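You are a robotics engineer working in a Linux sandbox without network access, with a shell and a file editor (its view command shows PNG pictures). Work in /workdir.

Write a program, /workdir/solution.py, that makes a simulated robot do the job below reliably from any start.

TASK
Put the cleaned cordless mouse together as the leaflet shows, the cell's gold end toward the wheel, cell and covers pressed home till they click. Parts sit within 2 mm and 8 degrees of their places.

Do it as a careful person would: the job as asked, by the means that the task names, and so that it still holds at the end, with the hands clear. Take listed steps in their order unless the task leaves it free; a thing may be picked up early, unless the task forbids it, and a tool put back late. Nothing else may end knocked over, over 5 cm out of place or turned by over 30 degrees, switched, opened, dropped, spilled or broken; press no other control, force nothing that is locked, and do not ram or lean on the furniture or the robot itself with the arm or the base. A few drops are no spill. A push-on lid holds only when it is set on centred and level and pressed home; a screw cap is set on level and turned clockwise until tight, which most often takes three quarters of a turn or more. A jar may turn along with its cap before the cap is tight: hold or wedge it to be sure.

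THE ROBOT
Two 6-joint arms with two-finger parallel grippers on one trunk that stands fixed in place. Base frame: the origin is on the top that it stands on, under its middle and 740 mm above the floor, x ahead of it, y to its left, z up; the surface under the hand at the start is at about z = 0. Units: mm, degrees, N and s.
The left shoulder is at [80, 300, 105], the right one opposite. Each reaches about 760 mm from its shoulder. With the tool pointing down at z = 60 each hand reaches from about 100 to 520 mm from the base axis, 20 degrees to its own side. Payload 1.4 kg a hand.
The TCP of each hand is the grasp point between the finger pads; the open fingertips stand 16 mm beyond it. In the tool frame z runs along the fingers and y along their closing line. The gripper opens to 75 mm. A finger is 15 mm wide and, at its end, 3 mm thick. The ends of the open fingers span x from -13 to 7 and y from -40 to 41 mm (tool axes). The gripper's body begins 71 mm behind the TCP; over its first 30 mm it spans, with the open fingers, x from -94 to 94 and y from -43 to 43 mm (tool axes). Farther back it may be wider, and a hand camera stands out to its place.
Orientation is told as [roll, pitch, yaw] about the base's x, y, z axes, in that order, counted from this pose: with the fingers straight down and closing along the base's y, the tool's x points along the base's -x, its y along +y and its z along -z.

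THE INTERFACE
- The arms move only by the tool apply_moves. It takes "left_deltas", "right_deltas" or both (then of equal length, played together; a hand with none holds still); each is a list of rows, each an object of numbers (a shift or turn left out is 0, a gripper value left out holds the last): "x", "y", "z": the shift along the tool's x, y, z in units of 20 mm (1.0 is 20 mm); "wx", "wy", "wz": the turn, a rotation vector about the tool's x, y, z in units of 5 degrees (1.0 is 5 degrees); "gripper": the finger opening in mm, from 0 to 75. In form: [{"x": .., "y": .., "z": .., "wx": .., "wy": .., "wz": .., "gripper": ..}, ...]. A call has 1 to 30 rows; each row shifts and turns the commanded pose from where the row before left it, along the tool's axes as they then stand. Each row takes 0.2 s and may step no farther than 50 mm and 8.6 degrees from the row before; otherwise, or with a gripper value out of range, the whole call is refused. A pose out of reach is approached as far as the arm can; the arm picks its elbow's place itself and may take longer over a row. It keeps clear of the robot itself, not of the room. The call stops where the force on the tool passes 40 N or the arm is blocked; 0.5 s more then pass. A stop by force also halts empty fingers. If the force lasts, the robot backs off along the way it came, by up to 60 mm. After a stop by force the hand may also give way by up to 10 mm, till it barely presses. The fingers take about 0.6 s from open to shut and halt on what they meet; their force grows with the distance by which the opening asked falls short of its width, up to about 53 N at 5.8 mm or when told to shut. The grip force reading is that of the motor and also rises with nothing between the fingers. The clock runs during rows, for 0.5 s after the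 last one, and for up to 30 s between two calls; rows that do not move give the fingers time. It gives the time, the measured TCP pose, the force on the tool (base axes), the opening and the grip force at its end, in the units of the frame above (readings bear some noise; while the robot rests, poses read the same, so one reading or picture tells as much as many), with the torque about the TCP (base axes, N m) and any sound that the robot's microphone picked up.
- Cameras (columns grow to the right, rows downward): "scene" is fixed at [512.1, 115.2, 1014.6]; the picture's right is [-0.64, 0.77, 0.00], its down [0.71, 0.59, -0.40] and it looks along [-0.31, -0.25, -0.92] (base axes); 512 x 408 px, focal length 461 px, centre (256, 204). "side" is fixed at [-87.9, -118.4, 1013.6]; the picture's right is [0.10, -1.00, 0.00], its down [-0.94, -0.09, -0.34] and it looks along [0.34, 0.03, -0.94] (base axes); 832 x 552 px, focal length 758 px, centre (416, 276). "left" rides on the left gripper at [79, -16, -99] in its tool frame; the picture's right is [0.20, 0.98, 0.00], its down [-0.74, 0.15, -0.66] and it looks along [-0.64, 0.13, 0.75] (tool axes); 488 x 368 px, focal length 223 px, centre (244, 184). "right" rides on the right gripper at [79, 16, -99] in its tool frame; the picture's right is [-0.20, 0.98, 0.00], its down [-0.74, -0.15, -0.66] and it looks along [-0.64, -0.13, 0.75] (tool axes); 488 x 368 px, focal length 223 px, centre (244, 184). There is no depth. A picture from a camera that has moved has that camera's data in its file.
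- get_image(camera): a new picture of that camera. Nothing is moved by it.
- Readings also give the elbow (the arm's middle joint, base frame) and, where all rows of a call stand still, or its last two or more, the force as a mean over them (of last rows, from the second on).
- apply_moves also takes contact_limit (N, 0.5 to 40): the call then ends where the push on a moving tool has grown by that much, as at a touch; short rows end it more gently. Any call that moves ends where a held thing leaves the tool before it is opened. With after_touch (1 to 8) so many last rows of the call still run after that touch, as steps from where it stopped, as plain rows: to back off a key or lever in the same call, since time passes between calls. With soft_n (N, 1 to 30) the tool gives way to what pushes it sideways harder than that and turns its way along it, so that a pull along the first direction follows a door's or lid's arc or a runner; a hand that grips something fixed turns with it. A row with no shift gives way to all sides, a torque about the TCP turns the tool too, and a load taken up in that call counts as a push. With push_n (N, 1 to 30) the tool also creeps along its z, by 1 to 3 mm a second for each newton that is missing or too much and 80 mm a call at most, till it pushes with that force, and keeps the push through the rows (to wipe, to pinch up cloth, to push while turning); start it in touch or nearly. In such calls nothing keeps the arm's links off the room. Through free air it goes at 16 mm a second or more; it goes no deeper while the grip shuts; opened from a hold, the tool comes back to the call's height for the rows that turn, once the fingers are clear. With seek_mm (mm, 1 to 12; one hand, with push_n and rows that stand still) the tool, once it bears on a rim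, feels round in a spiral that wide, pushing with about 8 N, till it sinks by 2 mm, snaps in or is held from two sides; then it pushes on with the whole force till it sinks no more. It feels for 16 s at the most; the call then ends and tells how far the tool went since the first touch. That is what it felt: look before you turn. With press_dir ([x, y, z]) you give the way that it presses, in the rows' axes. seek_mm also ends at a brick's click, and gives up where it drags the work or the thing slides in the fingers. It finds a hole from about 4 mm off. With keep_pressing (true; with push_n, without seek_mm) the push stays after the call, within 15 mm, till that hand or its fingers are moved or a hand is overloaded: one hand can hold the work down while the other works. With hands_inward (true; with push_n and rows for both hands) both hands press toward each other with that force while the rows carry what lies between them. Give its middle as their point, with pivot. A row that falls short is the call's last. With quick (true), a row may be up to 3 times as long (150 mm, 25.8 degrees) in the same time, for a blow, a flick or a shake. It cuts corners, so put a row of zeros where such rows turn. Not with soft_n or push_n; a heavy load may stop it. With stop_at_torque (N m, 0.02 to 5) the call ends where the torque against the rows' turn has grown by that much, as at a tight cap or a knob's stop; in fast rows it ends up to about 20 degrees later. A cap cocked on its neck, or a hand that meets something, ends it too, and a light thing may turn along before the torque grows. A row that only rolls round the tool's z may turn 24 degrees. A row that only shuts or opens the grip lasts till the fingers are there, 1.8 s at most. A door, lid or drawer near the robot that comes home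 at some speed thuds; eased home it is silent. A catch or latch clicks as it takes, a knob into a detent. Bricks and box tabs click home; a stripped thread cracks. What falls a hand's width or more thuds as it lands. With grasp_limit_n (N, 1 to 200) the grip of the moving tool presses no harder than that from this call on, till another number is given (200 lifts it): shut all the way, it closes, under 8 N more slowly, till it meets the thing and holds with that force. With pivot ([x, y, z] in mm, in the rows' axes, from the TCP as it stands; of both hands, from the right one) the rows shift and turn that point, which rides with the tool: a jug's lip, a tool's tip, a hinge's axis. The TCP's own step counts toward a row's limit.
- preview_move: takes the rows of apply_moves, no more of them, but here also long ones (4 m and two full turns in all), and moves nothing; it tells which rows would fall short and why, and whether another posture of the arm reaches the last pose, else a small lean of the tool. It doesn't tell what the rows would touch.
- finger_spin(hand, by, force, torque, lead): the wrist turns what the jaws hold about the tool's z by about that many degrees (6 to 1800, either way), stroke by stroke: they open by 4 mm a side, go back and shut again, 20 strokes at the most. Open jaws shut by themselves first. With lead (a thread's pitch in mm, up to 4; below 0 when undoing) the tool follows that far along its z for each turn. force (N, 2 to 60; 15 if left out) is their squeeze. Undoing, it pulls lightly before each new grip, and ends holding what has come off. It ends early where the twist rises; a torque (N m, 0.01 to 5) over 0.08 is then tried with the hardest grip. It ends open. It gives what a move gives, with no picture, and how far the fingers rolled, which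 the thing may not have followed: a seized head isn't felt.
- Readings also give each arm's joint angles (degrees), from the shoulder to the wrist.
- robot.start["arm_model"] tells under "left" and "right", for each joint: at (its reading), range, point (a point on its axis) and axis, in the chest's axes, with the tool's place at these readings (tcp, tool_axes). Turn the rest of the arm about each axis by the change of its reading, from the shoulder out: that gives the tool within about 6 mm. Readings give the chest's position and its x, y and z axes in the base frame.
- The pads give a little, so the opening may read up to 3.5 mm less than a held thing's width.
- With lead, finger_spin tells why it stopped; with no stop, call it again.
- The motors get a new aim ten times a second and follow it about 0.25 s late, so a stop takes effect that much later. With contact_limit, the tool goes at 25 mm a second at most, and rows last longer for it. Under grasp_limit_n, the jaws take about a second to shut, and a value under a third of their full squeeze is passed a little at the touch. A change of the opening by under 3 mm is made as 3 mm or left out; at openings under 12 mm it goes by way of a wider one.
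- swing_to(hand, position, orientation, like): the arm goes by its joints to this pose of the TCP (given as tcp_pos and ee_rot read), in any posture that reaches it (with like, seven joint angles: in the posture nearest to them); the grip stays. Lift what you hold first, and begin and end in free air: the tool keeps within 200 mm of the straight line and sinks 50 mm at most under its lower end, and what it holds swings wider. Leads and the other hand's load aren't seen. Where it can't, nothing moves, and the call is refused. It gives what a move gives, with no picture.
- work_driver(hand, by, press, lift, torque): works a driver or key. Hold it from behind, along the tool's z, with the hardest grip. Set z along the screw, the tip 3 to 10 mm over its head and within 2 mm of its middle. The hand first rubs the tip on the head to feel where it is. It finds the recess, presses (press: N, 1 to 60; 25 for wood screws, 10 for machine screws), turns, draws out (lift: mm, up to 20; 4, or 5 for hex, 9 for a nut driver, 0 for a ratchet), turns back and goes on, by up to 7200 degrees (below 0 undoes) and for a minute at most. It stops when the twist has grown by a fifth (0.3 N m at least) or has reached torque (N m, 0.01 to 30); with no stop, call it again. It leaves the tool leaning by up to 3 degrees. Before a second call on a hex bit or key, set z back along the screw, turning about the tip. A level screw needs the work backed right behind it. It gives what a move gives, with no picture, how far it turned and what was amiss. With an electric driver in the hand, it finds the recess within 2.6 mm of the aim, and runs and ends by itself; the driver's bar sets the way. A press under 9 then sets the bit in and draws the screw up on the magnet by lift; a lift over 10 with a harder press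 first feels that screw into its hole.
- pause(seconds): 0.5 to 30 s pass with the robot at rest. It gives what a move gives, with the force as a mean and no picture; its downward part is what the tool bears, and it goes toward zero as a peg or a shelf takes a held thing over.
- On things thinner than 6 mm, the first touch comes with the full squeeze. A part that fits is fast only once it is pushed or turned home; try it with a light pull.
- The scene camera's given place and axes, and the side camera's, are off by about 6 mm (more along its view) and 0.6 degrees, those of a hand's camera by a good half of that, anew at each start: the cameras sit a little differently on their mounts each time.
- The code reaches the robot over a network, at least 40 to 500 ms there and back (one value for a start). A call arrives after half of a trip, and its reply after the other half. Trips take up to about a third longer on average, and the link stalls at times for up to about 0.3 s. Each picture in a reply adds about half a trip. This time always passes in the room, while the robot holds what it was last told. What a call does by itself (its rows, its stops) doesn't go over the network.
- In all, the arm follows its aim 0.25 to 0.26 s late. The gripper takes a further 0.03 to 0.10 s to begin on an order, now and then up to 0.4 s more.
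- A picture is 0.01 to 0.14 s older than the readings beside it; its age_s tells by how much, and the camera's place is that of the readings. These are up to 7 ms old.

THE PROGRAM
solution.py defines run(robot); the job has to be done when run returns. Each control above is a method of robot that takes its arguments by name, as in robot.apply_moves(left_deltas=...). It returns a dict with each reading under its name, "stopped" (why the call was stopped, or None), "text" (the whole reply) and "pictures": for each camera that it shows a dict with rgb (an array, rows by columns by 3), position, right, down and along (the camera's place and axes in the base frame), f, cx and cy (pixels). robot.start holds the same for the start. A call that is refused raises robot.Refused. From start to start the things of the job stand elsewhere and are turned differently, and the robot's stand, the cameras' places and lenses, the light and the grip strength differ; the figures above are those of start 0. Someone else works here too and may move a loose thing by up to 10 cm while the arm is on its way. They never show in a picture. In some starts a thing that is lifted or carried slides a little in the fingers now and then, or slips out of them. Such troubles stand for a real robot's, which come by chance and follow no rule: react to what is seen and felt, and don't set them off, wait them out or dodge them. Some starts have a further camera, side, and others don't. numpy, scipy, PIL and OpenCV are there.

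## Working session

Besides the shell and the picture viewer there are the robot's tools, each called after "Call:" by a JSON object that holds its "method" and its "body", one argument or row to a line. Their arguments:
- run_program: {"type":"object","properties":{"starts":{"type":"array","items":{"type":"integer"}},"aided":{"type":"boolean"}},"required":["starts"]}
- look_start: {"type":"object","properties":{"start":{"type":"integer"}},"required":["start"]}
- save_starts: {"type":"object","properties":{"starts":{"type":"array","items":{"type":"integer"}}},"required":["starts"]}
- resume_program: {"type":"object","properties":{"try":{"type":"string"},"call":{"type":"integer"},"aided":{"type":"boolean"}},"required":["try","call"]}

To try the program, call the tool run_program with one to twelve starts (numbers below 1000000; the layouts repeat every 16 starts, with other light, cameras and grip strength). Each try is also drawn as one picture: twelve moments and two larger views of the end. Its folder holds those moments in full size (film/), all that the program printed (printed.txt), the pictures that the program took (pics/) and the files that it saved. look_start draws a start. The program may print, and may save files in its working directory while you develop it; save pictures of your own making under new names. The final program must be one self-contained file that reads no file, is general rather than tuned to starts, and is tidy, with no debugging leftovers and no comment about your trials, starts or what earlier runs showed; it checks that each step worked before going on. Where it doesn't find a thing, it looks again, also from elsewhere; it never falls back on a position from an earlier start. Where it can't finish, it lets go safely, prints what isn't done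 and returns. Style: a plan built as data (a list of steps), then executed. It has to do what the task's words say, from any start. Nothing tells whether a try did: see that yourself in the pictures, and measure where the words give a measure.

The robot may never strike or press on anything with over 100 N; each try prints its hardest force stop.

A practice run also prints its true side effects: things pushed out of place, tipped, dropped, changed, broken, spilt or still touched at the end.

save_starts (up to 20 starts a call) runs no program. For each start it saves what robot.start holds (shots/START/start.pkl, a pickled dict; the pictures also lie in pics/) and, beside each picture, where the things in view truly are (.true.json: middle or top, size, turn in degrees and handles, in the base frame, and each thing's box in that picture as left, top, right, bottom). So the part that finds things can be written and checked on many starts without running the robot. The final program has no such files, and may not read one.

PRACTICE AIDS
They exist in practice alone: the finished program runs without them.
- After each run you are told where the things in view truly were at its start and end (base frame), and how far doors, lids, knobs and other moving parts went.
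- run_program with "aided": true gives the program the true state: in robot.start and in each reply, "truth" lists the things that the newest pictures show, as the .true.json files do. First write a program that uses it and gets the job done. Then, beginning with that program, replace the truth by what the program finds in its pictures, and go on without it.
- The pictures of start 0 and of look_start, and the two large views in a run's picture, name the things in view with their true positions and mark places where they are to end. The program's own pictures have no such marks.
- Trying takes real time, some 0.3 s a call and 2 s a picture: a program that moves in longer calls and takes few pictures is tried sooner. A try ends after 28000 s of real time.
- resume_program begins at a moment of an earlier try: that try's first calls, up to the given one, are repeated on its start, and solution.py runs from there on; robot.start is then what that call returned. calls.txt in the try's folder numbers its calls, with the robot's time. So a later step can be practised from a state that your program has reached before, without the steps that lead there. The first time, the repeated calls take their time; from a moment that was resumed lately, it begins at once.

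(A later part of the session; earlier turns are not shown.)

```bash
cd /workdir/dev; cat p4_arm.py p9_dev.py
```

```text
# ---------------------------------------------------------------- moving

JOINTS = [0, 1, 3, 4, 5, 6]                               # of the seven readings, those that move
STIFFNESS = np.radians([80, 80, 80, 10, 10, 10]) * 1000   # N mm for each degree off its aim
JERK = np.array([0.12, 0.18, 0.16, 0.15, 0.13, 0.1])      # by how much a joint's slip misses its aim
SUBSETS = np.array(list(itertools.product((False, True), repeat=6)))

# The left hand as balls (x, y, z, radius): those that stand alone, the pairs on both sides of the
# body, and the pairs on the shut fingers. First its true outline, then the wider one that the robot
# keeps clear of itself.
OUTLINE = ([(80, -16, -100, 26), (-44, 0, -125, 35), (-44, 0, -185, 45), (-89, 0, -76, 6)],
           [(-89, 38, -76, 6), (-45, 38, -76, 6), (2, 38, -76, 6)],
           [(1, 1, 10, 4), (-13, 2, 0, 4), (-25, 4, -13, 5), (-44, 10, -36, 7)])
GUARDED = ([(83, -20, -89, 17), (62, -16, -113, 25), (-44, 0, -125, 35), (-56, 0, -176, 46)],
           [(-2, 55, -62, 15), (-46, 25, -69, 45), (-78, 48, -62, 21)],
           [(0, 0, 7, 11), (0, 8, -30, 13), (-30, 0, -23, 17)])


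class Arm:
    """One arm with its gripper and camera. Its joints stick and slip, so each is aimed past its goal
    by the lag that it has lately shown in that direction."""

    def __init__(self, robot, side):
        self.robot, self.side = robot, side
        self.outward = 1 if side == 'left' else -1
        model = robot.start['arm_model'][side]
        chest = np.array(robot.start['chest position'])
        self.zero, self.limits = np.array(model['at'])[JOINTS], np.array(model['range'])[JOINTS]
        self.points, self.axes = np.array(model['point'])[JOINTS] + chest, unit(np.array(model['axis'])[JOINTS])
        self.flange = pose(Rotation.from_matrix(np.transpose(model['tool_axes'])).as_matrix(), model['tcp'] + chest)
        self.foot = shift(*self.points[0, :2])
        self.skew = np.zeros(3)          # how the hand is turned from its reading, along the arm's heading
        self.lag = np.array([[0.45, 1.15, 0.75, 0.75, 0.8, 0.8], [-0.45, -1.65, -0.7, -1.1, -0.8, -0.9]])
        self.clicks = 0
        self.parked = self.pressing = False
        self.held = self.in_hand = None  # the part in the fingers and its pose in the tool's frame
        self.grip = None                 # the tool's pose in that part's frame, as it was meant to be
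        self.read(robot.start)
        self.aim = self.reading
        self.mount = self.find_mount(robot.start['pictures'][side])

    # ---- its build

    @property
    def overhang(self):
        """How much higher the hand goes for a cover, which hangs far down if it swings in the fingers."""
        return 22 if self.held and self.held.hollow else 0

    def chain(self, joints):
        """The tool's pose as the robot reads it, and a point and the direction of each joint's axis."""
        link, points, axes = np.eye(4), [], []
        for point, axis, angle in zip(self.points, self.axes, joints - self.zero):
            points.append(apply(link, point))
            axes.append(link[:3, :3] @ axis)
            step = turn(*axis * angle)
            step[:3, 3] = point - step[:3, :3] @ point
            link = link @ step
        return link @ self.flange, np.array(points), np.array(axes)

    def heading(self, joints):
        return turn(*self.axes[0] * joints[0])

    def skewed(self, reading, joints):
        """Where the tool truly is at a reading, as far as that is known."""
        return pose((turn(*apply(self.heading(joints), self.skew)) @ reading)[:3, :3], reading[:3, 3])

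    def tool_at(self, joints):
        return self.skewed(self.chain(joints)[0], joints)

    def learn(self, rotation, bodies):
        """Takes in that the hand, and so all that it has just seen, is further turned by this much."""
        before = self.tool
        self.skew = np.clip(self.skew + apply(self.heading(-self.joints), rotation), -11, 11)
        self.tool = self.skewed(self.reading, self.joints)
        for body in bodies:
            body.pose = self.tool @ inverse(before) @ body.pose

    def jacobian(self, joints):
        """The tool's pose, and its shift and turn for a degree of each joint."""
        tool, points, axes = self.chain(joints)
        return self.skewed(tool, joints), np.vstack([np.radians(np.cross(axes, tool[:3, 3] - points)).T, axes.T])

    def give(self, joints, force):
        """By how much the joints are aimed past a touch to press straight down with a force."""
        return -force * np.degrees(self.jacobian(joints)[1][2]) / STIFFNESS

    def solve(self, goal, joints=None):
        """The joint angles for a pose of the tool, or None."""
        if joints is None:
            x, y, _ = apply(goal, (-44, 0, -166)) - self.points[0]
            heading = np.degrees(np.arctan2(y, x))
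            joints = self.zero.copy()
            joints[0] = heading * self.axes[0, 2]
            joints[5] = wrap(yaw_of(goal @ DOWN) - heading) * np.sign(self.axes[5, 2])
        for _ in range(20):
            tool, jacobian = self.jacobian(joints)
            error = gap(tool, goal)
            if length(error) < 0.01:
                return joints
            step = np.linalg.solve(jacobian.T @ jacobian + 0.002 * np.eye(6), jacobian.T @ error)
            joints = joints + step * min(1, 25 / abs(step).max())
        return None

    def margin(self, joints):
        """How far the joints are from the ends of their ranges."""
        return -np.inf if joints is None else min(*joints - self.limits[:, 0], *self.limits[:, 1] - joints)

    def balls(self, shape, tool, opening):
        """Centres and radii of a shape of the hand; the fingers' come last."""
        single, body, fingers = shape
        pairs = np.vstack([body, np.add(fingers, (0, opening / 2, 0, 0))])
        balls = np.vstack([single, np.hstack([pairs, pairs * (1, -1, 1, 1)]).reshape(-1, 4)])
        return apply(tool, balls[:, :3] * (1, self.outward, 1)), balls[:, 3]

    def own_room(self, joints, opening):
        """The room between the hand and the robot, whose members count as boxes with rounded edges."""
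        tool, points, _ = self.chain(joints)
        centres, radii = self.balls(GUARDED, tool, opening)
        heading, other_foot = self.heading(joints), shift(*self.points[0, :2] * (1, -1))
        members = [(self.foot, (-31, 0, 44), (38, 76, 0), 34), (self.foot, (1, 0, 30), (18, 16, 20), 15),
                   (self.foot @ heading, (8, 0, 106), (18, 0, 6), 37),
                   (shift(*points[1]) @ heading @ turn(y=joints[1]), (0, 0, 117), (19, 22, 143), 7),
                   (np.eye(4), (-12, 0, 16), (0, 0, 21), 61), (np.eye(4), (-4, 0, 300), (4, 2, 300), 4),
                   (other_foot, (-31, 0, 44), (38, 76, 0), 34), (other_foot, (0, 0, 180), (10, 10, 180), 35)]
        return min((length(np.maximum(abs(apply(inverse(frame), centres) - middle) - halves, 0)) - radii).min() - rim
                   for frame, middle, halves, rim in members)

    def room(self, joints, opening, solids, table=False):
        """The room between the hand or forearm and some convex bodies and, but for the fingers, the table."""
        tool, points, _ = self.chain(joints)
        centres, radii = self.balls(OUTLINE, self.skewed(tool, joints), opening)
        least = (centres[:, 2] - radii)[:-2 * len(OUTLINE[2])].min() if table else np.inf
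        centres, radii = np.vstack([centres, points[3], (points[2] + points[3]) / 2]), np.r_[radii, 50, 45]
        for solid in solids:
            outside = apply(inverse(solid.pose), centres) @ solid.model.planes[:, :3].T + solid.model.planes[:, 3]
            least = min(least, (outside.max(1) - radii).min())
        return least

    # ---- talking to the robot

    def read(self, reply):
        rotation = Rotation.from_euler('xyz', reply[self.side + '_ee_rot'], degrees=True).as_matrix()
        self.reading = pose(rotation, reply[self.side + '_tcp_pos']) @ DOWN
        angles = np.array(reply[self.side + '_joint angles'])[JOINTS]
        self.tool = self.skewed(self.reading, angles)
        solved = self.solve(self.tool, angles)
        self.joints = angles if solved is None else solved
        self.opening = reply[self.side + '_grip_width']
        self.load = reply[self.side + '_force'][2]
        self.bearing = self.load > 5.5  # whether the tool presses down on something
        self.clicks += any(sound in str(reply.get('heard')) for sound in ('snap', 'click'))

    @staticmethod
    def row(start, end):
        step = untwist(inverse(start) @ end) / (20, 20, 20, 5, 5, 5)
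        return dict(zip(('x', 'y', 'z', 'wx', 'wy', 'wz'), map(float, step)))

    def move(self, rows, **options):
        reply = self.robot.apply_moves(**{self.side + '_deltas': rows}, **options)
        self.read(reply)
        return reply

    def send(self, rows, **options):
        for first in range(0, len(rows), 30):
            reply = self.move(rows[first:first + 30], **options)
            if reply['stopped'] or 'out of reach' in reply['text']:
                self.regain()
                raise Trouble(f"the {self.side} arm was stopped ({reply['stopped'] or 'out of reach'})")
        self.mind_grip()

    def mind_grip(self):
        """Fingers that have come closer have lost their part, or hold it otherwise."""
        part = self.held
        if part and self.opening < part.width - 4.5:
            self.held = replace(part, width=self.opening) if self.opening > 2.5 else None
            raise Trouble(f'the {part.name} slipped')

    def regain(self):
        """After a stop the arm's aim is not known: lifts the hand and sets the aim anew. A part that
        was being pressed is left where it is."""
        if self.pressing and self.held:
            self.move([{'gripper': float(min(75, self.opening + self.held.slack))}, {}, {}, {}])
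            self.held = None
        self.pressing = False
        self.move([self.row(self.reading, shift(z=12) @ self.reading)] * 4 + [{}])
        self.aim = self.reading
        angles = Rotation.from_matrix((self.aim @ DOWN)[:3, :3]).as_euler('xyz', degrees=True)
        try:
            self.robot.swing_to(hand=self.side, position=self.aim[:3, 3].tolist(), orientation=angles.tolist(),
                                like=np.insert(self.joints, 2, 0).tolist())
        except self.robot.Refused:
            pass
        self.read(self.robot.pause(seconds=1))
        self.mind_grip()

    def allows(self, aims, play=3):
        """Whether the robot would take these aims for the joints, and some play about the last."""
        samples = np.unique(np.linspace(0, len(aims) - 1, 26).round().astype(int))
        poses = [self.aim] + [self.chain(aims[k])[0] for k in samples]
        poses += [shift(play * x, play * y) @ poses[-1] for x, y in ((1, 0), (0, 1), (-1, 0), (0, -1))]
        rows = [self.row(start, end) for start, end in zip(poses, poses[1:])]
        return 'would meet' not in self.robot.preview_move(**{self.side + '_deltas': rows})['text']

    # ---- moves

    def play(self, aims):
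        """Gives the motors these joint angles, one after the other."""
        rows = []
        for joints in aims:
            start, goal = self.aim, self.chain(np.clip(joints, *(self.limits + (0.3, -0.3)).T))[0]
            whole = untwist(inverse(start) @ goal)
            count = 1 + int(max(length(whole[:3]) / 48, length(whole[3:]) / 8.3))
            for k in range(1, count + 1):
                step = start @ twist(whole * k / count)
                rows.append(self.row(self.aim, step))
                self.aim = step
        self.send(rows + [{}])

    def aims(self, path):
        """What the motors have to be given for the joints to take a path, with their lag made up for."""
        lead, aims = self.lag.mean(0), []
        for before, joints in zip([self.joints] + path, path):
            lead = np.select([joints > before + 0.01, joints < before - 0.01], list(self.lag), lead)
            if not aims:
                aims += [before + 0.8 * lead] * 2
            aims.append(joints + lead)
        return aims

    def follow(self, path, touching=False):
        """Takes the joints along a path, and learns their lag from where they stop."""
        start, aims = self.joints, self.aims(path)
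        way = np.sign((aims[-1] - path[-1] - self.lag.mean(0)).round(3))
        self.parked = False
        self.play(aims)
        if not touching and not self.bearing:
            moving = np.flatnonzero((way != 0) & (way * (path[-1] - start) > 0))
            change = np.clip(path[-1] - self.joints, -0.8, 0.8)
            self.lag[(way[moving] < 0).astype(int), moving] += 0.45 * change[moving]
            self.lag = np.clip(self.lag, [[-0.3], [-3]], [[3], [0.3]])

    def line(self, goal, step=6):
        """The joints' path that takes the tool straight to a pose, or as far as their ranges allow."""
        whole, joints, path = untwist(inverse(self.tool) @ goal), self.joints, []
        count = 2 + int(max(length(whole[:3]) / step, length(whole[3:]) / 4))
        for k in range(1, count + 1):
            joints = self.solve(self.tool @ twist(whole * k / count), joints)
            if self.margin(joints) < min(0, self.margin(self.joints)):
                break
            path.append(joints)
        return path or [self.joints]

    def reaches(self, goal):
        path = self.line(goal)
        return length(gap(self.tool_at(path[-1]), goal)) < 1 and self.allows(self.aims(path))

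    def settle(self, goal, tolerance):
        """Brings the tool to a pose within a tolerance (shifts and turns along the base's axes).
        Every joint that moves slips by chance, so the last steps are made with as few as will do.
        If the tool comes to bear on something, it stays just above that; gives that height."""
        floor = -np.inf
        if length(gap(self.tool, goal)[:3]) > 6:
            self.follow(self.line(goal))
        for _ in range(7):
            if self.bearing:
                self.ease()
                floor = self.tool[2, 3] + 1.5
                goal = shift(z=max(0, floor - goal[2, 3])) @ goal
            good = abs(gap(self.tool, goal)) < tolerance
            if good.all():
                break
            effect = self.jacobian(self.joints)[1] / np.array(tolerance)[:, None]
            wanted, subsets = effect @ (self.line(goal)[-1] - self.joints), SUBSETS[0 if good[:3].all() else 1:]
            steps = [np.linalg.lstsq(effect * subset, wanted, rcond=None)[0] * subset for subset in subsets]
            misses = [((effect @ step - wanted) ** 2).sum() + ((effect * JERK * subset) ** 2).sum()
                      for step, subset in zip(steps, subsets)]
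            step = steps[np.argmin(misses)]
            if not step.any():
                break
            self.follow([self.joints + step])
        return floor

    def ease(self):
        """Stops pushing against whatever the tool touches."""
        self.play([self.joints])

    def lower(self, goal, step=2):
        """Goes slowly toward a pose that lies beyond a touch."""
        self.follow(self.line(goal, step), touching=True)
        self.ease()

    def land(self, stops):
        """Goes down through some poses in short steps, and no deeper while the tool bears hard on the table."""
        lift = 0
        for start, end in zip(stops, stops[1:]):
            whole = untwist(inverse(start) @ end)
            count = int(np.ceil((start[2, 3] - end[2, 3]) / 4.5))
            for k in range(1, count + 1):
                self.follow(self.line(shift(z=lift) @ start @ twist(whole * k / count), 3), touching=True)
                lift += 4.5 * (self.load > 13)
        self.ease()

    def lean(self, force):
        """Pushes straight down with a force on what the tool touches, if the robot allows, then eases off."""
        give = self.give(self.joints, force)
        start = self.joints + np.where(give > 0, self.lag[0], self.lag[1]) * np.minimum(abs(give), 1)
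        aims = [start + give * share for share in (0.15, 0.3, 0.5, 0.7, 0.85, 1, 1, 1)]
        if self.allows(aims, play=0):
            self.pressing = True
            self.play(aims)
            self.play([self.joints + give * share for share in (0.6, 0.3, 0.1, 0)])
            self.pressing = False

    def rise(self, height):
        self.follow(self.line(shift(z=height) @ self.tool))

    def fingers(self, opening, squeeze=200):
        self.send([{'gripper': float(opening)}] + [{}] * 3, grasp_limit_n=squeeze)

    # ---- its camera

    def look(self, past_held=True):
        """A picture of the hand's camera, in which the fingers, and unless told otherwise the
        part that they hold, count as standing in the way."""
        picture = self.robot.get_image(camera=self.side)['pictures'][self.side]
        blockers = [Body(finger_model(self.opening), self.tool)]
        if self.held and past_held:
            blockers.append(Body(self.held.model, self.tool @ self.in_hand))
        return Shot(picture, self.tool @ self.mount, blockers)

    def find_mount(self, picture):
        """Where the camera sits on the hand, from how it sees the open fingers."""
        told = inverse(self.tool) @ Shot.told_camera(picture)
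        shot, model = Shot(picture, told, background=BRIGHT), finger_model(self.opening, -40)
        trials = [Body(model, shift(z=z), np.array([4, 4, 4, 0.2, 0.2, 0.2])) for z in range(-12, 13, 4)]
        for fingers in trials:
            shot.slide(fingers, 14)
            shot.fit([fingers], (6, 5, 4, 3, 3, 3))
        fingers = max(trials, key=lambda trial: trial.fit)
        note('mount', self.side, fingers.fit, -fingers.pose[:3, 3])
        return inverse(fingers.pose) @ told if fingers.fit > 0.45 else told




# ---- development only
import pickle, time, traceback
CALLS, NOTES = [], []
def _fmt(a):
    if isinstance(a, np.ndarray) and a.shape == (4, 4): return f'<{a[0,3]:.1f} {a[1,3]:.1f} {a[2,3]:.1f} yaw {yaw_of(a):.1f} tilt {np.degrees(np.arccos(np.clip(a[2,2],-1,1))):.1f}>'
    if isinstance(a, np.ndarray): return '[' + ' '.join(f'{x:.1f}' for x in a.ravel()) + ']'
    if isinstance(a, (float, np.floating)): return f'{a:.2f}'
    if isinstance(a, (tuple, list)): return '(' + ' '.join(map(_fmt, a)) + ')'
    return str(a)
def note(*args, shot=None, bodies=()):
    text = f'{len(CALLS)} ' + ' '.join(map(_fmt, args))
    entry = dict(text=text, call=len(CALLS), kind=args[0])
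    if shot is not None:
        pic = max([i for i, c in enumerate(CALLS) if c[0] == 'get_image'], default=None)
        pack = lambda bs: [(b.model.pieces, b.pose.copy(), b.spread, b.expected) for b in bs if b is not None]
        entry.update(pic=pic, camera=shot.camera, blockers=pack(shot.blockers), bodies=pack(bodies))
    NOTES.append(entry)
class Recorder:
    def __init__(self, robot): self._r = robot; self.start = robot.start; self.Refused = robot.Refused
    def __getattr__(self, name):
        def call(**kw):
            try: reply = getattr(self._r, name)(**kw)
            except self._r.Refused as e:
                CALLS.append((name, kw, ('refused', str(e)))); raise
            CALLS.append((name, kw, reply)); return reply
        return call
_run = run
def run(robot):
    t = time.process_time()
    try: _run(Recorder(robot))
    except Exception: note('CRASH', traceback.format_exc()); print(traceback.format_exc()[-600:])
    note('cpu', time.process_time() - t)
    open('notes.txt', 'w').write('\n'.join(n['text'] for n in NOTES) + '\n')
    pickle.dump((robot.start, CALLS, NOTES), open('log.pkl', 'wb'))
```

```bash
cd /workdir/dev; cat p3_vision.py; cat x_drop2.py; cat brief.sh flow.sh
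```

```text
# ---------------------------------------------------------------- seeing

# Each stuff's tone: brightness, red over green and blue over green, as logarithms relative to the
# table in the same picture. Rows: stuff, mean tone, spread.
TONES = [(TABLE, (-.3, 0, -.01), (.42, .06, .05)), (SHELL, (-.8, .23, .15), (.45, .09, .07)),
         (SHELL, (-2, .17, .1), (.5, .12, .1)), (BLACK, (-1.15, .21, .11), (.4, .11, .09)),
         (BLACK, (-2.2, .15, .05), (.5, .15, .13)), (FINGER, (-1.35, .18, .06), (.38, .11, .08)),
         (WHITE, (0, .26, .08), (.45, .09, .07)), (WHITE, (-.8, .22, .03), (.35, .08, .06)),
         (CIRCUIT, (-.85, -.12, -.12), (.4, .2, .14)), (CIRCUIT, (-1.9, -.25, -.22), (.5, .2, .15)),
         (GOLD, (-.6, .47, -.7), (.6, .15, .3)), (GOLD, (-1.9, .2, -.6), (.4, .2, .3)),
         (BLUE, (-1.3, -.06, .6), (.8, .2, .25)), (RED, (-.8, 1.25, .08), (.6, .45, .13)),
         (RED, (-.12, .62, .15), (.22, .11, .06)),
         (STEEL, (-.5, .24, .1), (.7, .12, .12)), (GREY, (-.65, .23, .15), (.45, .09, .07)),
         (BRIGHT, (0, .2, .1), (.4, .5, .4)), (SHADE, (-1.5, .1, -.02), (.8, .2, .1))]
COLOURS = np.array([(118, 160, 136), (72, 77, 77), (45, 49, 47), (36, 42, 37), (170, 175, 160), (50, 80, 58),
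                    (150, 126, 45), (33, 50, 85), (140, 40, 37), (105, 108, 100), (78, 84, 83),
                    (140, 160, 145), (45, 58, 48)], float)
SHADES = np.array([(1 / 3, 1, 0), (1 / 3, -1, -1.5), (1 / 3, 0, 1.5)])  # colour to lightness and two hues
LOOKS = COLOURS / COLOURS[TABLE] @ SHADES
BLUR = 0.4  # pixels by which an outline may look wider or narrower than it is
WORK_X, WORK_Y = np.arange(-20, 560, 2.0), np.arange(-490, 490, 2.0)  # the stretch of table that is searched


@dataclass(eq=False)
class Body:
    """A model at a pose, with the pose that is expected of it and by how much it may differ."""
    model: Model
    pose: np.ndarray
    spread: np.ndarray = None
    expected: np.ndarray = None
    fit: float = 0.0        # the share of its edges that the picture bears out


Match = namedtuple('Match', 'score body part')
NO_MATCH = Match(0.0, None, None)


def best_of(matches):
    return max(matches, key=lambda match: match.score, default=NO_MATCH)


class Shot:
    """A picture, its camera's pose, and the known bodies that stand in the way."""

    def __init__(self, picture, camera=None, blockers=(), background=TABLE):
        self.rgb = picture['rgb'].astype(np.float32)
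        self.focal, self.centre = picture['f'], np.array([picture['cx'], picture['cy']]) - 0.5
        self.camera = self.told_camera(picture) if camera is None else camera
        self.blockers, self.background = list(blockers), background
        self.table = self.table_colour()
        self.agreement = self.agreements(cv2.GaussianBlur(self.rgb, (0, 0), 0.6))
        grey = cv2.GaussianBlur(self.rgb.mean(2), (0, 0), 0.7)
        contrast = abs(grey / (cv2.medianBlur(grey.astype(np.uint8), 25) + 1.0) - 1)
        self.occupied = np.maximum(1 - self.agreement[TABLE], np.clip(5 * contrast - 0.5, 0, 1)).astype(np.float32)
        self.shades = ((self.rgb + 4) / self.table @ SHADES).astype(np.float32)
        self.visible = np.ones(self.rgb.shape[:2], np.float32)
        for body in blockers:
            self.hide(body)

    @staticmethod
    def told_camera(picture):
        axes = np.array([picture['right'], picture['down'], picture['along']]).T
        return pose(Rotation.from_matrix(axes).as_matrix(), picture['position'])

    def table_colour(self):
        colours = cv2.blur(self.rgb, (5, 5))[::3, ::3].reshape(-1, 3) + 4
        red, blue = np.log(colours[:, ::2] / colours[:, 1:2]).T
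        green = colours[(red < -0.17) & (red > -0.8) & (blue < 0.1) & (blue > -0.5) & (colours[:, 1] > 60)]
        if len(green) < 50:
            raise Trouble('the table is not in view')
        low, high = np.percentile(green[:, 1], [50, 90])
        return np.median(green[(green[:, 1] >= low) & (green[:, 1] <= high)], axis=0)

    def tones(self, colours):
        red, green, blue = np.moveaxis(np.log((np.maximum(colours, 0) + 4) / self.table), -1, 0)
        return np.stack([(red + green + blue) / 3, red - green, blue - green], -1)

    def agreements(self, colours):
        """For each stuff, from 0 to 1, how well the colours agree with it."""
        tones = self.tones(colours)
        misfit = np.full((len(STUFFS),) + tones.shape[:-1], np.inf, np.float32)
        for stuff, mean, spread in TONES:
            misfit[stuff] = np.minimum(misfit[stuff], (((tones - mean) / spread) ** 2).sum(-1))
        return 1 / (1 + (np.maximum(misfit - 0.6 * misfit[:BRIGHT].min(0), 0) / 6) ** 2)

    def hide(self, body):
        for corners, _ in body.model.pieces:
            corners = apply(inverse(self.camera) @ body.pose, corners)
            if corners[:, 2].min() > 5:
                hull = cv2.convexHull(self.pixels(corners).round().astype(np.int32))
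                cv2.fillConvexPoly(self.visible, hull, 0)

    def pixels(self, points):
        """Where points, given in the camera's frame, show in the picture."""
        return self.centre + self.focal * points[..., :2] / np.maximum(points[..., 2:], 1)

    def read(self, layer, points):
        """The values of a layer of the picture at a grid of points in the base frame."""
        pixels = self.pixels(apply(inverse(self.camera), points))
        return cv2.remap(layer, pixels.astype(np.float32), None, cv2.INTER_LINEAR)

    def cast(self, bodies, pixels):
        rays = np.c_[(pixels - self.centre) / self.focal, np.ones(len(pixels))]
        nearness, stuffs = np.zeros(len(rays)), np.full(len(rays), self.background)
        for body in bodies:
            camera = inverse(body.pose) @ self.camera
            near, stuff = body.model.cast(camera[:3, 3], rays @ camera[:3, :3].T)
            nearness, stuffs = np.maximum(nearness, near), np.where(near > nearness, stuff, stuffs)
        return nearness, stuffs

    def slide(self, body, reach, others=()):
        """Shifts a body across the view, by up to reach, to where its colours agree best with the
        picture and the table shows all round it. Gives the agreement, from 0 to 1."""
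        seen = inverse(self.camera) @ body.pose
        corners = self.pixels(apply(seen, body.model.points))
        step = max(np.ptp(corners, axis=0).max() / 44, 0.4)
        size = (np.ptp(corners, axis=0) / step).astype(int) + 9
        origin = corners.min(0) - 4 * step
        grid = origin + step * lattice(range(size[0]), range(size[1]))
        nearness, stuffs = (layer.reshape(size[::-1]) for layer in self.cast([body], grid.reshape(-1, 2)))
        inside = nearness > 0
        around = (cv2.dilate(inside.astype(np.uint8), np.ones((7, 7))) > 0) & ~inside
        if others:
            near, stuff = (layer.reshape(size[::-1]) for layer in self.cast(others, grid.reshape(-1, 2)))
            inside, stuffs = inside & (near < nearness), np.where(near > nearness, stuff, stuffs)
        weights = np.where(inside, np.bincount(stuffs[inside], minlength=len(STUFFS))[stuffs] + 4.0, np.inf) ** -0.5
        weights = 0.65 * weights / max(weights.sum(), 1e-6) + 0.35 * around / max(around.sum(), 1)

        cells = int(reach * self.focal / max(seen[2, 3], 30) / step)
        window = origin + step * lattice(range(-cells, size[0] + cells), range(-cells, size[1] + cells))

        def correlate(layer, mask):
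            layer = cv2.remap(layer, window.astype(np.float32), None, cv2.INTER_LINEAR)
            return cv2.matchTemplate(layer, mask.astype(np.float32), cv2.TM_CCORR)

        shown = correlate(self.visible, weights)
        agreed = sum(correlate(self.agreement[stuff] * self.visible, weights * (stuffs == stuff))
                     for stuff in np.unique(stuffs)) / (0.85 * shown + 0.15)
        area = (inside | around) / max((inside | around).sum(), 1)
        look = cv2.GaussianBlur(LOOKS[stuffs], (0, 0), 0.5 / step)
        look -= (look * area[..., None]).sum((0, 1))
        shades, shown = self.shades * self.visible[..., None], correlate(self.visible, area) + 1e-3
        variance = correlate((self.shades * shades).sum(2), area) + correlate(self.visible, area * (look ** 2).sum(2))
        covariance = correlate(shades, look * area[..., None])
        for k in range(3):
            seen_sum, look_sum = correlate(shades[..., k], area), correlate(self.visible, area * look[..., k])
            variance -= (seen_sum ** 2 + look_sum ** 2) / shown
            covariance -= seen_sum * look_sum / shown
        alike = 2 * covariance / (variance + 0.003)
        scores = (agreed + alike) / 2
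        _, best, _, at = cv2.minMaxLoc(scores)
        offset = (np.array(at) - cells) * step * seen[2, 3] / self.focal
        body.pose = shift(*self.camera[:3, :2] @ offset) @ body.pose
        return best

    def edges(self, body, scene, creases):
        """Points on the body's edges that should show: in its own frame, as pixels, the way across
        the edge, the stuffs on the two sides, and the side (1, -1 or 0) on which the surface falls away."""
        model, seen = body.model, inverse(self.camera) @ body.pose
        one, other = (model.heights(inverse(seen)[:3, 3]) > 0)[model.edges[:, 2:].T]
        ends = model.points[model.edges[(one != other) | (one & other & model.sharp & creases), :2]]
        lines = np.diff(self.pixels(apply(seen, ends)), axis=1)[:, 0]
        reached = np.cumsum(length(lines))
        stops = np.arange(0.5, reached[-1], max(1, reached[-1] / 2500))
        which = np.searchsorted(reached, stops)
        left = ((reached[which] - stops) / length(lines)[which])[:, None]
        points = ends[which, 0] * left + ends[which, 1] * (1 - left)
        pixels, depth = self.pixels(apply(seen, points)), apply(seen, points)[:, 2]
        across = unit(lines[which, ::-1] * (1, -1))
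        nearness, stuffs = (layer.reshape(4, -1) for layer in self.cast(
            scene, np.vstack([pixels + offset * across for offset in (-0.03, 0.03, -0.8, 0.8)])))
        depths = 1 / np.maximum(nearness[:2], 1e-6)
        bend = abs(nearness[2:].sum(0) - nearness[:2].sum(0)) * depth * self.focal
        outward = np.sign(depths[1] - depths[0]) * (np.ptp(depths, axis=0) > 0.7)
        real = (stuffs[0] != stuffs[1]) | creases & ((outward != 0) | (bend > 0.4))
        real &= ~np.isin(stuffs[:2], (TABLE, SHADE)).all(0)
        keep = (real & (depths.max(0) > depth - 0.3) & (stuffs[:2] == stuffs[2:]).all(0)
                & (pixels > 3).all(1) & (pixels < np.subtract(self.rgb.shape[1::-1], 4)).all(1))
        return points[keep], pixels[keep], across[keep], stuffs[:2, keep], outward[keep]

    def offsets(self, pixels, across, stuffs, reach):
        """How far across each expected edge the picture has one between those stuffs, and how surely."""
        offsets = np.arange(-4 * reach - 8, 4 * reach + 9) / 4
        line = pixels[:, None] + across[:, None] * offsets[:, None]
        colours = sum(cv2.remap(self.rgb, (line + side * across[:, None, ::-1] * (1, -1)).astype(np.float32),
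                                None, cv2.INTER_CUBIC, borderMode=cv2.BORDER_REPLICATE)
                      for side in (-0.7, 0, 0.7)) / 3
        rows, offsets = np.arange(len(pixels)), offsets[8:-8]
        before, after = self.agreements(colours)[stuffs, rows]
        agreed = np.maximum(before[:, :-16], before[:, 3:-13]) * np.maximum(after[:, 16:], after[:, 13:-3])
        change = colours[:, 10:-6] - colours[:, 6:-10]
        contrast, strength = COLOURS[stuffs[1]] - COLOURS[stuffs[0]], length(change)
        faint = length(contrast) < 40
        right_way = faint[:, None] | ((unit(change) * unit(contrast)[:, None]).sum(-1) > -0.1)
        peaks = strength * right_way * (strength >= np.roll(strength, 1, 1)) * (strength > np.roll(strength, -1, 1))
        best = 1 + (np.sqrt(peaks) * agreed * np.exp(-(offsets / reach) ** 2 * 0.8))[:, 1:-1].argmax(1)
        left, middle, right = (strength[rows, best + k] for k in (-1, 0, 1))
        found = offsets[best] + np.clip(0.5 * (left - right) / np.minimum(left - 2 * middle + right, -1e-6), -1, 1) / 4
        return found, np.clip((peaks[rows, best] - 5) / 25, 0, 1) * agreed[rows, best] * np.where(faint, 0.5, 1), faint

    def fit(self, bodies, reaches=(4, 3, 2, 1.5, 1.5)):
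        """Adjusts the bodies' poses until their edges lie on the picture's."""
        for body in bodies:
            body.expected = body.pose if body.expected is None else body.expected
        for reach, body in itertools.product(reaches, bodies):
            points, pixels, across, stuffs, outward = self.edges(body, bodies + self.blockers, reach < 3)
            if len(points) < 12:
                body.fit = 0.0
                continue
            found, sure, faint = self.offsets(pixels, across, stuffs, reach)
            seen = inverse(self.camera) @ body.pose
            spots = apply(seen, points)
            slope = np.c_[across, -(across * spots[:, :2]).sum(1) / spots[:, 2]] * self.focal / spots[:, 2:]
            slope = slope @ seen[:3, :3]
            slopes = np.c_[slope, np.radians(np.cross(points, slope)), outward]
            prior, back = np.r_[body.spread, BLUR] ** -2.0, np.r_[untwist(inverse(body.pose) @ body.expected), 0]
            step = np.zeros(7)
            for scale in np.maximum(0.3, reach / 3 * 0.7 ** np.arange(6)):
                weights = sure / (1 + ((found - slopes @ step) / scale) ** 2) ** 2 / scale ** 2 / 3
                information = slopes.T @ (slopes * weights[:, None]) + np.diag(prior)
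                step = np.linalg.solve(information, slopes.T @ (weights * found) + prior * back)
            body.pose = body.pose @ twist(step[:6])
            borne_out = (abs(found - slopes @ step) < 0.7) & (sure > 0.1)
            body.fit = (borne_out & ~faint).sum() / ((~faint).sum() + 5)

    def spots(self, part, count):
        """The places on the table that look most like a lone thing of the part's size and colours."""
        grid = lattice(WORK_X, WORK_Y, [part.rest + part.top / 2])[:, :, 0]
        size = part.radius / (WORK_X[1] - WORK_X[0])
        radii = length(lattice(*[np.arange(-int(2.2 * size), int(2.2 * size) + 1)] * 2)) / size

        def mean(layer, region):
            return cv2.filter2D(self.read(layer * self.occupied * self.visible, grid), -1, region / region.sum())

        scores = sum(share * np.minimum(mean(self.agreement[stuff], radii < 0.9) / share ** 0.5, 1)
                     for stuff, share in enumerate(part.mix) if share > 0.02)
        scores = scores - 1.2 * mean(1, (radii > 1.5) & (radii < 2.2))
        scores = cv2.GaussianBlur(scores, (0, 0), 0.2 * size)
        peaks = (scores == cv2.dilate(scores, np.ones((int(size) * 2 + 1,) * 2))) & (scores > 0.1)
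        return grid[peaks][np.argsort(-scores[peaks])[:count], :2]

    def find(self, part, spots):
        """The best match for the part lying at one of these spots."""
        trials = []
        for x, y in spots:
            bodies = [Body(part.lying, flat(x, y, part.rest, yaw)) for yaw in range(0, 360, 15)]
            scores = np.array([self.slide(body, 8 + part.radius / 2) for body in bodies])
            peaks = (scores >= np.roll(scores, 1)) & (scores >= np.roll(scores, -1))
            trials += [Match(scores[k], bodies[k], part) for k in np.flatnonzero(peaks)]
        least = max(best_of(trials).score - 0.15, 0.45)
        return best_of(self.refine(part, trial.body, part.spread(8, 8, 5, 2, 2, 10), (4, 3, 2, 1.5, 1.5))
                       for trial in sorted(trials, key=lambda trial: -trial.score)[:5] if trial.score > least)

    def find_near(self, part, place):
        """The best match for the part lying at about this pose."""
        bodies = [Body(part.lying, place @ turn(z=yaw)) for yaw in (-15, -7, 0, 7, 15)]
        body = max(bodies, key=lambda body: self.slide(body, 35))
        return self.refine(part, body, part.spread(8, 8, 8, 3, 3, 10), (6, 4, 3, 2, 1.5, 1.5))

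    def drop(self, body, height):
        """Shifts a body along the line of sight to a height. Gives that line's direction."""
        sight = unit(body.pose[:3, 3] - self.camera[:3, 3])
        body.pose = shift(*sight * (height - body.pose[2, 3]) / sight[2]) @ body.pose
        return sight

    def refine(self, part, body, spread, reaches):
        """Fits a body that lies on the right line of sight, from several depths if the camera is near."""
        sight, best = self.drop(body, part.rest), NO_MATCH
        for depth in (0, -11, 11, -22) if length(body.pose[:3, 3] - self.camera[:3, 3]) < 400 else (0,):
            trial = Body(part.lying, shift(*sight * depth) @ body.pose, spread)
            self.slide(trial, 5)
            self.fit([trial], reaches)
            best = best_of([best, Match(self.rate(trial), trial, part)])
            if best.score > 0.76:
                break
        return best

    def rate(self, body, others=()):
        """How well the picture bears out a fitted body's colours and edges, from 0 to 1."""
        return 0.7 * self.slide(body, 0, others) + 0.3 * body.fit

    def patch(self, body):
        """The pixels of the box round a body, and their rows and columns."""
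        corners = self.pixels(apply(inverse(self.camera) @ body.pose, body.model.points))
        low, high = np.clip([corners.min(0), corners.max(0) + 2], (0, 0), self.rgb.shape[1::-1]).astype(int)
        pixels = lattice(range(low[0], high[0]), range(low[1], high[1])).reshape(-1, 2)
        return pixels, *pixels.astype(int).T[::-1]

    def in_view(self, body):
        pixels, rows, columns = self.patch(body)
        return self.visible[rows, columns].sum() > 0.6 * len(pixels)

    def shows(self, body, others):
        """Whether the picture agrees better with the body being there than with its being away."""
        pixels, rows, columns = self.patch(body)
        there, away = (self.agreement[self.cast(scene + self.blockers, pixels)[1], rows, columns].sum()
                       for scene in (others + [body], others))
        return there > away

    def find_with(self, mouse, part, guess, doubt):
        """Fits the mouse together with a part that has about the guessed pose in the shell.
        Gives the part's match, and the mouse's body."""
        shell = Body(mouse.model, mouse.pose, np.array([3, 3, 3, 1.5, 1.5, 2]))
        self.slide(shell, 8, [Body(part.model, shell.pose @ guess)])
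        body = Body(part.model, shell.pose @ guess, part.spread(*np.multiply(doubt, (1.5, 1.5, 1.5, 4, 4, 4))))
        self.fit([shell, body], (4, 3) * doubt + (2, 1.5, 1.5))
        return Match(self.rate(body, [shell]) * self.shows(body, [shell]), body, part), shell

    def suspects(self, part, mouse):
        """Poses in the shell's frame at which a part may lie, in or by the mouse and at any slant."""
        guesses, height = [], part.rest + 8
        for y in (-36, 0, 36):
            bodies = [Body(part.model, mouse.pose @ flat(0, y, height, yaw) @ turn(*tilt))
                      for yaw in range(0, 360, 20) for tilt in ((0, 0), (24, 0), (-24, 0), (0, 24), (0, -24))]
            for body in sorted(bodies, key=lambda body: -self.slide(body, 42))[:3]:
                self.drop(body, mouse.pose[2, 3] + height)
                self.slide(body, 4)
                guesses.append(inverse(mouse.pose) @ body.pose)
        return guesses

    def absorb(self, body):
        """Wherever a known body shows as it should, it counts from now on as bare table."""
        pixels, rows, columns = self.patch(body)
        stuffs = self.cast([body], pixels)[1]
        borne_out = np.zeros_like(self.visible)
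        borne_out[rows, columns] = self.agreement[stuffs, rows, columns] * (stuffs != TABLE)
        borne_out = cv2.morphologyEx(borne_out, cv2.MORPH_CLOSE, np.ones((3, 3)))
        self.agreement *= 1 - 0.7 * borne_out
        self.agreement[TABLE] = np.maximum(self.agreement[TABLE], borne_out)
        self.occupied *= 1 - borne_out
        self.shades += 0.7 * borne_out[..., None] * (LOOKS[TABLE] - self.shades).astype(np.float32)


def find_leaflet(shot):
    """The leaflet's stand, found by its foot and its lower sides: a list of that body, or an empty one."""
    def edge_points(inset):
        up = np.linspace(15, 110, 6)
        foot = [(inset * 0.45 if inset > 0 else inset, y, max(inset, 0) * 0.89) for y in np.linspace(-195, 195, 22)]
        return np.array(foot + [(0.45 * s, side * (210 - inset), 0.89 * s) for s in up for side in (-1, 1)])

    paper = cv2.dilate(shot.agreement[WHITE] * (1 - shot.agreement[TABLE]), np.ones((3, 3)))

    def search(xs, ys, yaws, inset):
        places = lattice(xs, ys, [0]).reshape(-1, 1, 3)
        scores = [sum(shot.read(layer, places + apply(turn(z=yaw), edge_points(side * inset))).mean(1)
                      for layer, side in ((paper, 1), (shot.agreement[TABLE], -1))) / 2 for yaw in yaws]
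        k, i = np.unravel_index(np.argmax(scores), np.shape(scores))
        return scores[k][i], places[i, 0, 0], places[i, 0, 1], yaws[k]

    _, x, y, yaw = search(np.arange(320, 700, 10), np.arange(-420, 420, 14), np.arange(-48, 49, 4), 14)
    score, x, y, yaw = search(x + np.arange(-20, 21, 2), y + np.arange(-20, 21, 3), yaw + np.arange(-5, 6), 4)
    return [Body(LEAFLET, flat(x, y, 0, yaw))] if score > 0.7 else []


RNG = np.random.default_rng()
DROPPED = set()
_send = Arm.send
def send(self, rows, **options):
    if self.held and self.held.name not in DROPPED and len(rows) > 10 and self.held.name != 'mouse':
        DROPPED.add(self.held.name)
        k = min(len(rows), 30) - 1 - RNG.integers(0, 3) if RNG.random() < 0.9 else RNG.integers(3, min(len(rows), 30))
        rows = [dict(r) for r in rows[:k + 1]]
        rows[max(0, k - 2)]['gripper'] = float(self.opening + 4)
        self.move(rows)
        note('DEV drop', self.held.name, self.tool[:3, 3])
        self.held = None
        self.regain()
        raise Trouble('dropped')
    return _send(self, rows, **options)
Arm.send = send
#!/bin/bash
# brief.sh RUNGLOB : key lines of the notes
for d in /workdir/runs/$1; do echo "== $(basename $d)"; grep -E "^[0-9]+ (TROUBLE|CRASH|go to|set down|leaned|pressed|rummag|search|draw|DEV|cpu)" $d/notes.txt | sed -E 's/ tilt 0.0//; s/go to //; s/button cover/BC/g; s/palm cover/PC/g; s/ right / R /; s/ left / L /; s/\.[0-9]+//g; s/TROUBLE/!!/; s/leaned //; s/ True/+/; s/ False/-/' | tr '\n' '|'; echo; done
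#!/bin/bash
# flow.sh RUNGLOB [max]: compact story of a run
for d in /workdir/runs/$1; do echo "== $(basename $d)"; grep -E "^[0-9]+ (TROUBLE|CRASH|go to|set down|DEV|spot|leaned|pressed|rummaged|search|draw)" $d/notes.txt | sed -E 's/button cover/BC/; s/palm cover/PC/; s/ tilt [0-9.]+//; s/go to //; s/ right / R /; s/ left / L /; s/spot [a-zA-Z]+ ([0-9]+) 0\.([0-9]+) [0-9.]+/see\1 \2/; s/\.[0-9]+//g; s/TROUBLE/!!/; s/leaned //; s/ True/+/; s/ False/-/; s/ yaw//; s/ \[0 0 0\]//; s/the [a-z]+ arm was stopped \(stopped in row [0-9]+ \([a-z]+ hand\): //; s/; the commanded.*//' | cut -c1-110 | head -${2:-70} | tr '\n' '|'; echo; done
```

```bash
cd /workdir/dev; cat st_ins.py; cat st_off.py; export OMP_NUM_THREADS=1; grep -hE "^[0-9]+ (down|leaned|pressed|go to)" ../runs/02[0-4]_*/notes.txt | sed -E 's/^[0-9]+ //' | awk '/^go to/{p=$3} /^down/{printf "\n%s %s", p, $0} /^leaned|^pressed/{printf " %s%s", $2, $3}' | sed 's/True/+/g; s/False/-/g' | grep -E "^(palm|button|cell)" | sort | cut -c1-90
```

```text
import sys,re
from show import *
def vec(t): return np.array([float(x) for x in re.findall(r'\[([^\]]*)\]',t)[-1].split()])
rows={}
for run in sorted(glob.glob('/workdir/runs/'+sys.argv[1])):
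    L=pickle.load(open(run+'/log.pkl','rb')); part=None; N=L[2]
    for k,n in enumerate(N):
        t=n['text']
        if n['kind']=='go to': m=re.match(r'\d+ go to (.*) (left|right) (\S+) (\S+)',t); part,side=m.group(1),m.group(2); way=m.group(3,4)
        if n['kind']=='watch': mouse=n['bodies'][0][1]; held=n['bodies'][1][1]
        if n['kind']=='station': st=(inverse(mouse)@held if 'mouse' in dir() else None,n['call'],mouse if 'mouse' in dir() else None,vec(t))
        if n['kind']=='down' and t.split()[2]=='0':
            P=[p for p in PARTS if p.name==part][0]; seat=min(P.seats,key=lambda s:length(gap(s,st[0])))
            rd=lambda c:[np.array(x[2][side+'_tcp_pos']) for x in L[1][:c] if x[0]=='apply_moves'][-1]
            d=rd(n['call'])-rd(st[1])-np.r_[st[3][:2],0]; d=st[2][:3,:3].T@d
            nxt=[x for x in N[k+1:] if x['kind'] in('clicked','examine','station','TROUBLE')][0]
            rows.setdefault(part,[]).append(f"{run[-3:]} {side[0]}{way[0]:>2}/{way[1]:>3} st {gap(seat,st[0]).round(1)} drift {d[:2].round(1)} down {vec(t)} -> {nxt['text'].split(' ',1)[1][:18] if nxt['kind']!='examine' else vec(nxt['text'])}")
for p in rows:
    if len(sys.argv)<3 or p in sys.argv[2:]: print(p); print('\n'.join(rows[p]))
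import sys,re
from show import *
X=[];Y=[]
for run in sorted(glob.glob('/workdir/runs/'+sys.argv[1])):
    L=pickle.load(open(run+'/log.pkl','rb')); st=int(run.split('start')[1]); lay=st%16; T=truth(lay if lay!=5 else 37); N=L[2]; seen=set(); sc=[]; out=[]
    for k,n in enumerate(N):
        t=n['text']
        if n['kind']=='go to': m=re.match(r'\d+ go to (.*) (left|right) (\S+) (\S+)',t); part,side=m.group(1),m.group(2)
        if n['kind']=='survey' and n['call']<8 and n['bodies']:
            nm=re.match(r'\d+ survey \w+ (.*) (False|True)',t).group(1); p=n['bodies'][0][1]; sc.append(np.r_[p[:2,3]-T[TN[nm]]['centre'][:2],wrap(yaw_of(p)-T[TN[nm]]['yaw'])])
        if n['kind']=='track': last=n
        if n['kind']=='gripped' and part not in seen:
            seen.add(part); p=last['bodies'][0][1]; tr=T[TN[part]]; rest=[q for q in PARTS if q.name==part][0].rest
            d=p[:3,3]-np.r_[tr['centre'][:2],rest]
            if length(d)>45: continue
            r=[x[2] for x in L[1][:last['call']] if x[0]=='apply_moves'][-1]; j1=r[side+'_joint angles'][0]
            skew=np.array([float(x) for x in re.findall(r'\[([^\]]*)\]',t)[-1].split()]); H=turn(z=-j1)[:3,:3]
            dh=H.T@d; reach=length(np.array(r[side+'_tcp_pos'][:2])-(80,300*(1 if side=='left' else -1)))
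            X.append(np.r_[skew,reach/100,1]); Y.append(np.r_[dh,wrap(2*(yaw_of(p)-tr['yaw']))/2]); out.append(f'{side[0]} {dh.round()} {skew} y{Y[-1][3]:.0f}')
    print(st,'scene',np.mean(sc,0).round(1),np.std(sc,0).round(1),' | '.join(out))
X,Y=np.array(X),np.array(Y); C=np.linalg.lstsq(X,Y,rcond=None)[0]; print(C.T,Y.std(0),(Y-X@C).std(0))
button down [-0.1 0.2 1.0 1.1 -0.1 -0.5] 9+
button down [-0.1 0.3 0.5 0.3 -0.1 0.8] 9+
button down [-0.1 0.7 0.1 -0.1 0.7 -0.7] 9+
button down [-0.2 -0.1 1.7 -0.8 -0.4 -0.3] 9+
button down [-0.2 0.0 1.1 1.2 0.4 -0.5] 9+
button down [-0.2 0.3 1.3 0.9 -0.3 0.0] 9+
button down [-0.2 0.4 0.8 -0.4 0.2 1.1] 9+
button down [-0.3 0.1 0.7 -0.0 -0.1 -0.2] 9+
button down [-0.3 0.5 0.6 -0.1 0.2 0.7] 9+
button down [-0.4 0.2 1.0 0.5 1.6 0.3] 9+
button down [0.0 0.3 0.5 -0.3 -0.1 0.4] 9+
button down [0.1 0.2 1.3 -0.2 0.1 -0.6] 9+
button down [0.1 0.9 0.8 1.6 0.9 0.5] 9+
button down [0.2 0.1 0.6 -0.3 -0.4 0.1] 9+
button down [0.3 0.5 0.6 0.1 0.1 -0.7] 9+
cell down [-0.1 1.6 0.4 0.8 -0.5 -0.9] 9+
cell down [-0.2 -0.0 4.7 -1.2 -0.2 -1.7] 9+
cell down [-0.3 -0.0 4.3 0.4 -0.1 -0.5] 9+
cell down [-0.3 0.1 1.5 -0.3 -0.1 0.1] 9+
cell down [-0.5 1.2 2.6 0.8 -0.9 1.4] 9+
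cell down [-0.6 -0.0 3.7 1.6 0.6 -0.7] 9+
cell down [0.0 1.6 1.3 0.6 0.5 -0.1] 9- 17+
cell down [0.1 -0.6 3.9 -0.6 0.3 -1.1] 9+
cell down [0.1 1.1 1.0 0.5 -0.4 -2.0] 9+
cell down [0.3 -0.5 1.7 0.3 -0.5 0.5] 9+
cell down [0.4 0.1 4.0 -1.6 0.4 -0.3] 9+
cell down [0.6 -0.1 3.9 1.3 -0.8 0.1] 9+
palm down [-0.0 -2.9 2.0 -0.3 1.0 0.8] 9- 17-
palm down [-0.0 0.5 1.7 2.4 0.2 -0.2] 9- 17+
palm down [-0.4 1.4 1.6 1.9 0.2 -0.2] 9- 17+
palm down [-0.6 1.3 1.9 0.7 1.0 0.2] 9- 17+
palm down [-0.7 0.4 0.8 1.1 0.6 -1.0] 9- 17+
palm down [-0.7 0.6 1.2 0.3 0.3 0.1] 9- 17+
palm down [-0.9 1.4 2.0 1.3 1.1 -0.2] 9- 17+
palm down [0.0 -2.2 3.5 0.2 -1.1 -0.4] 9- 17- +
palm down [0.2 -0.3 1.0 1.3 -0.1 -0.2] 9- 17- +
palm down [0.3 -0.1 1.4 -0.7 0.7 -0.1] 9- 17+
palm down [0.3 -0.5 1.8 -2.8 -1.3 -0.1] 9- 17- +
palm down [0.3 0.6 2.6 -0.0 -0.5 0.6] 9- 17- +
palm down [0.5 0.1 1.7 0.1 -1.4 -0.4] 9- 17+
palm down [0.6 -0.5 1.7 2.1 -0.0 -0.1] 9- 17+
palm down [0.6 -1.4 2.1 1.2 -0.9 0.1] 9- 17- +
palm down [0.8 1.2 1.8 1.2 0.1 0.3] 9- 17- +
```

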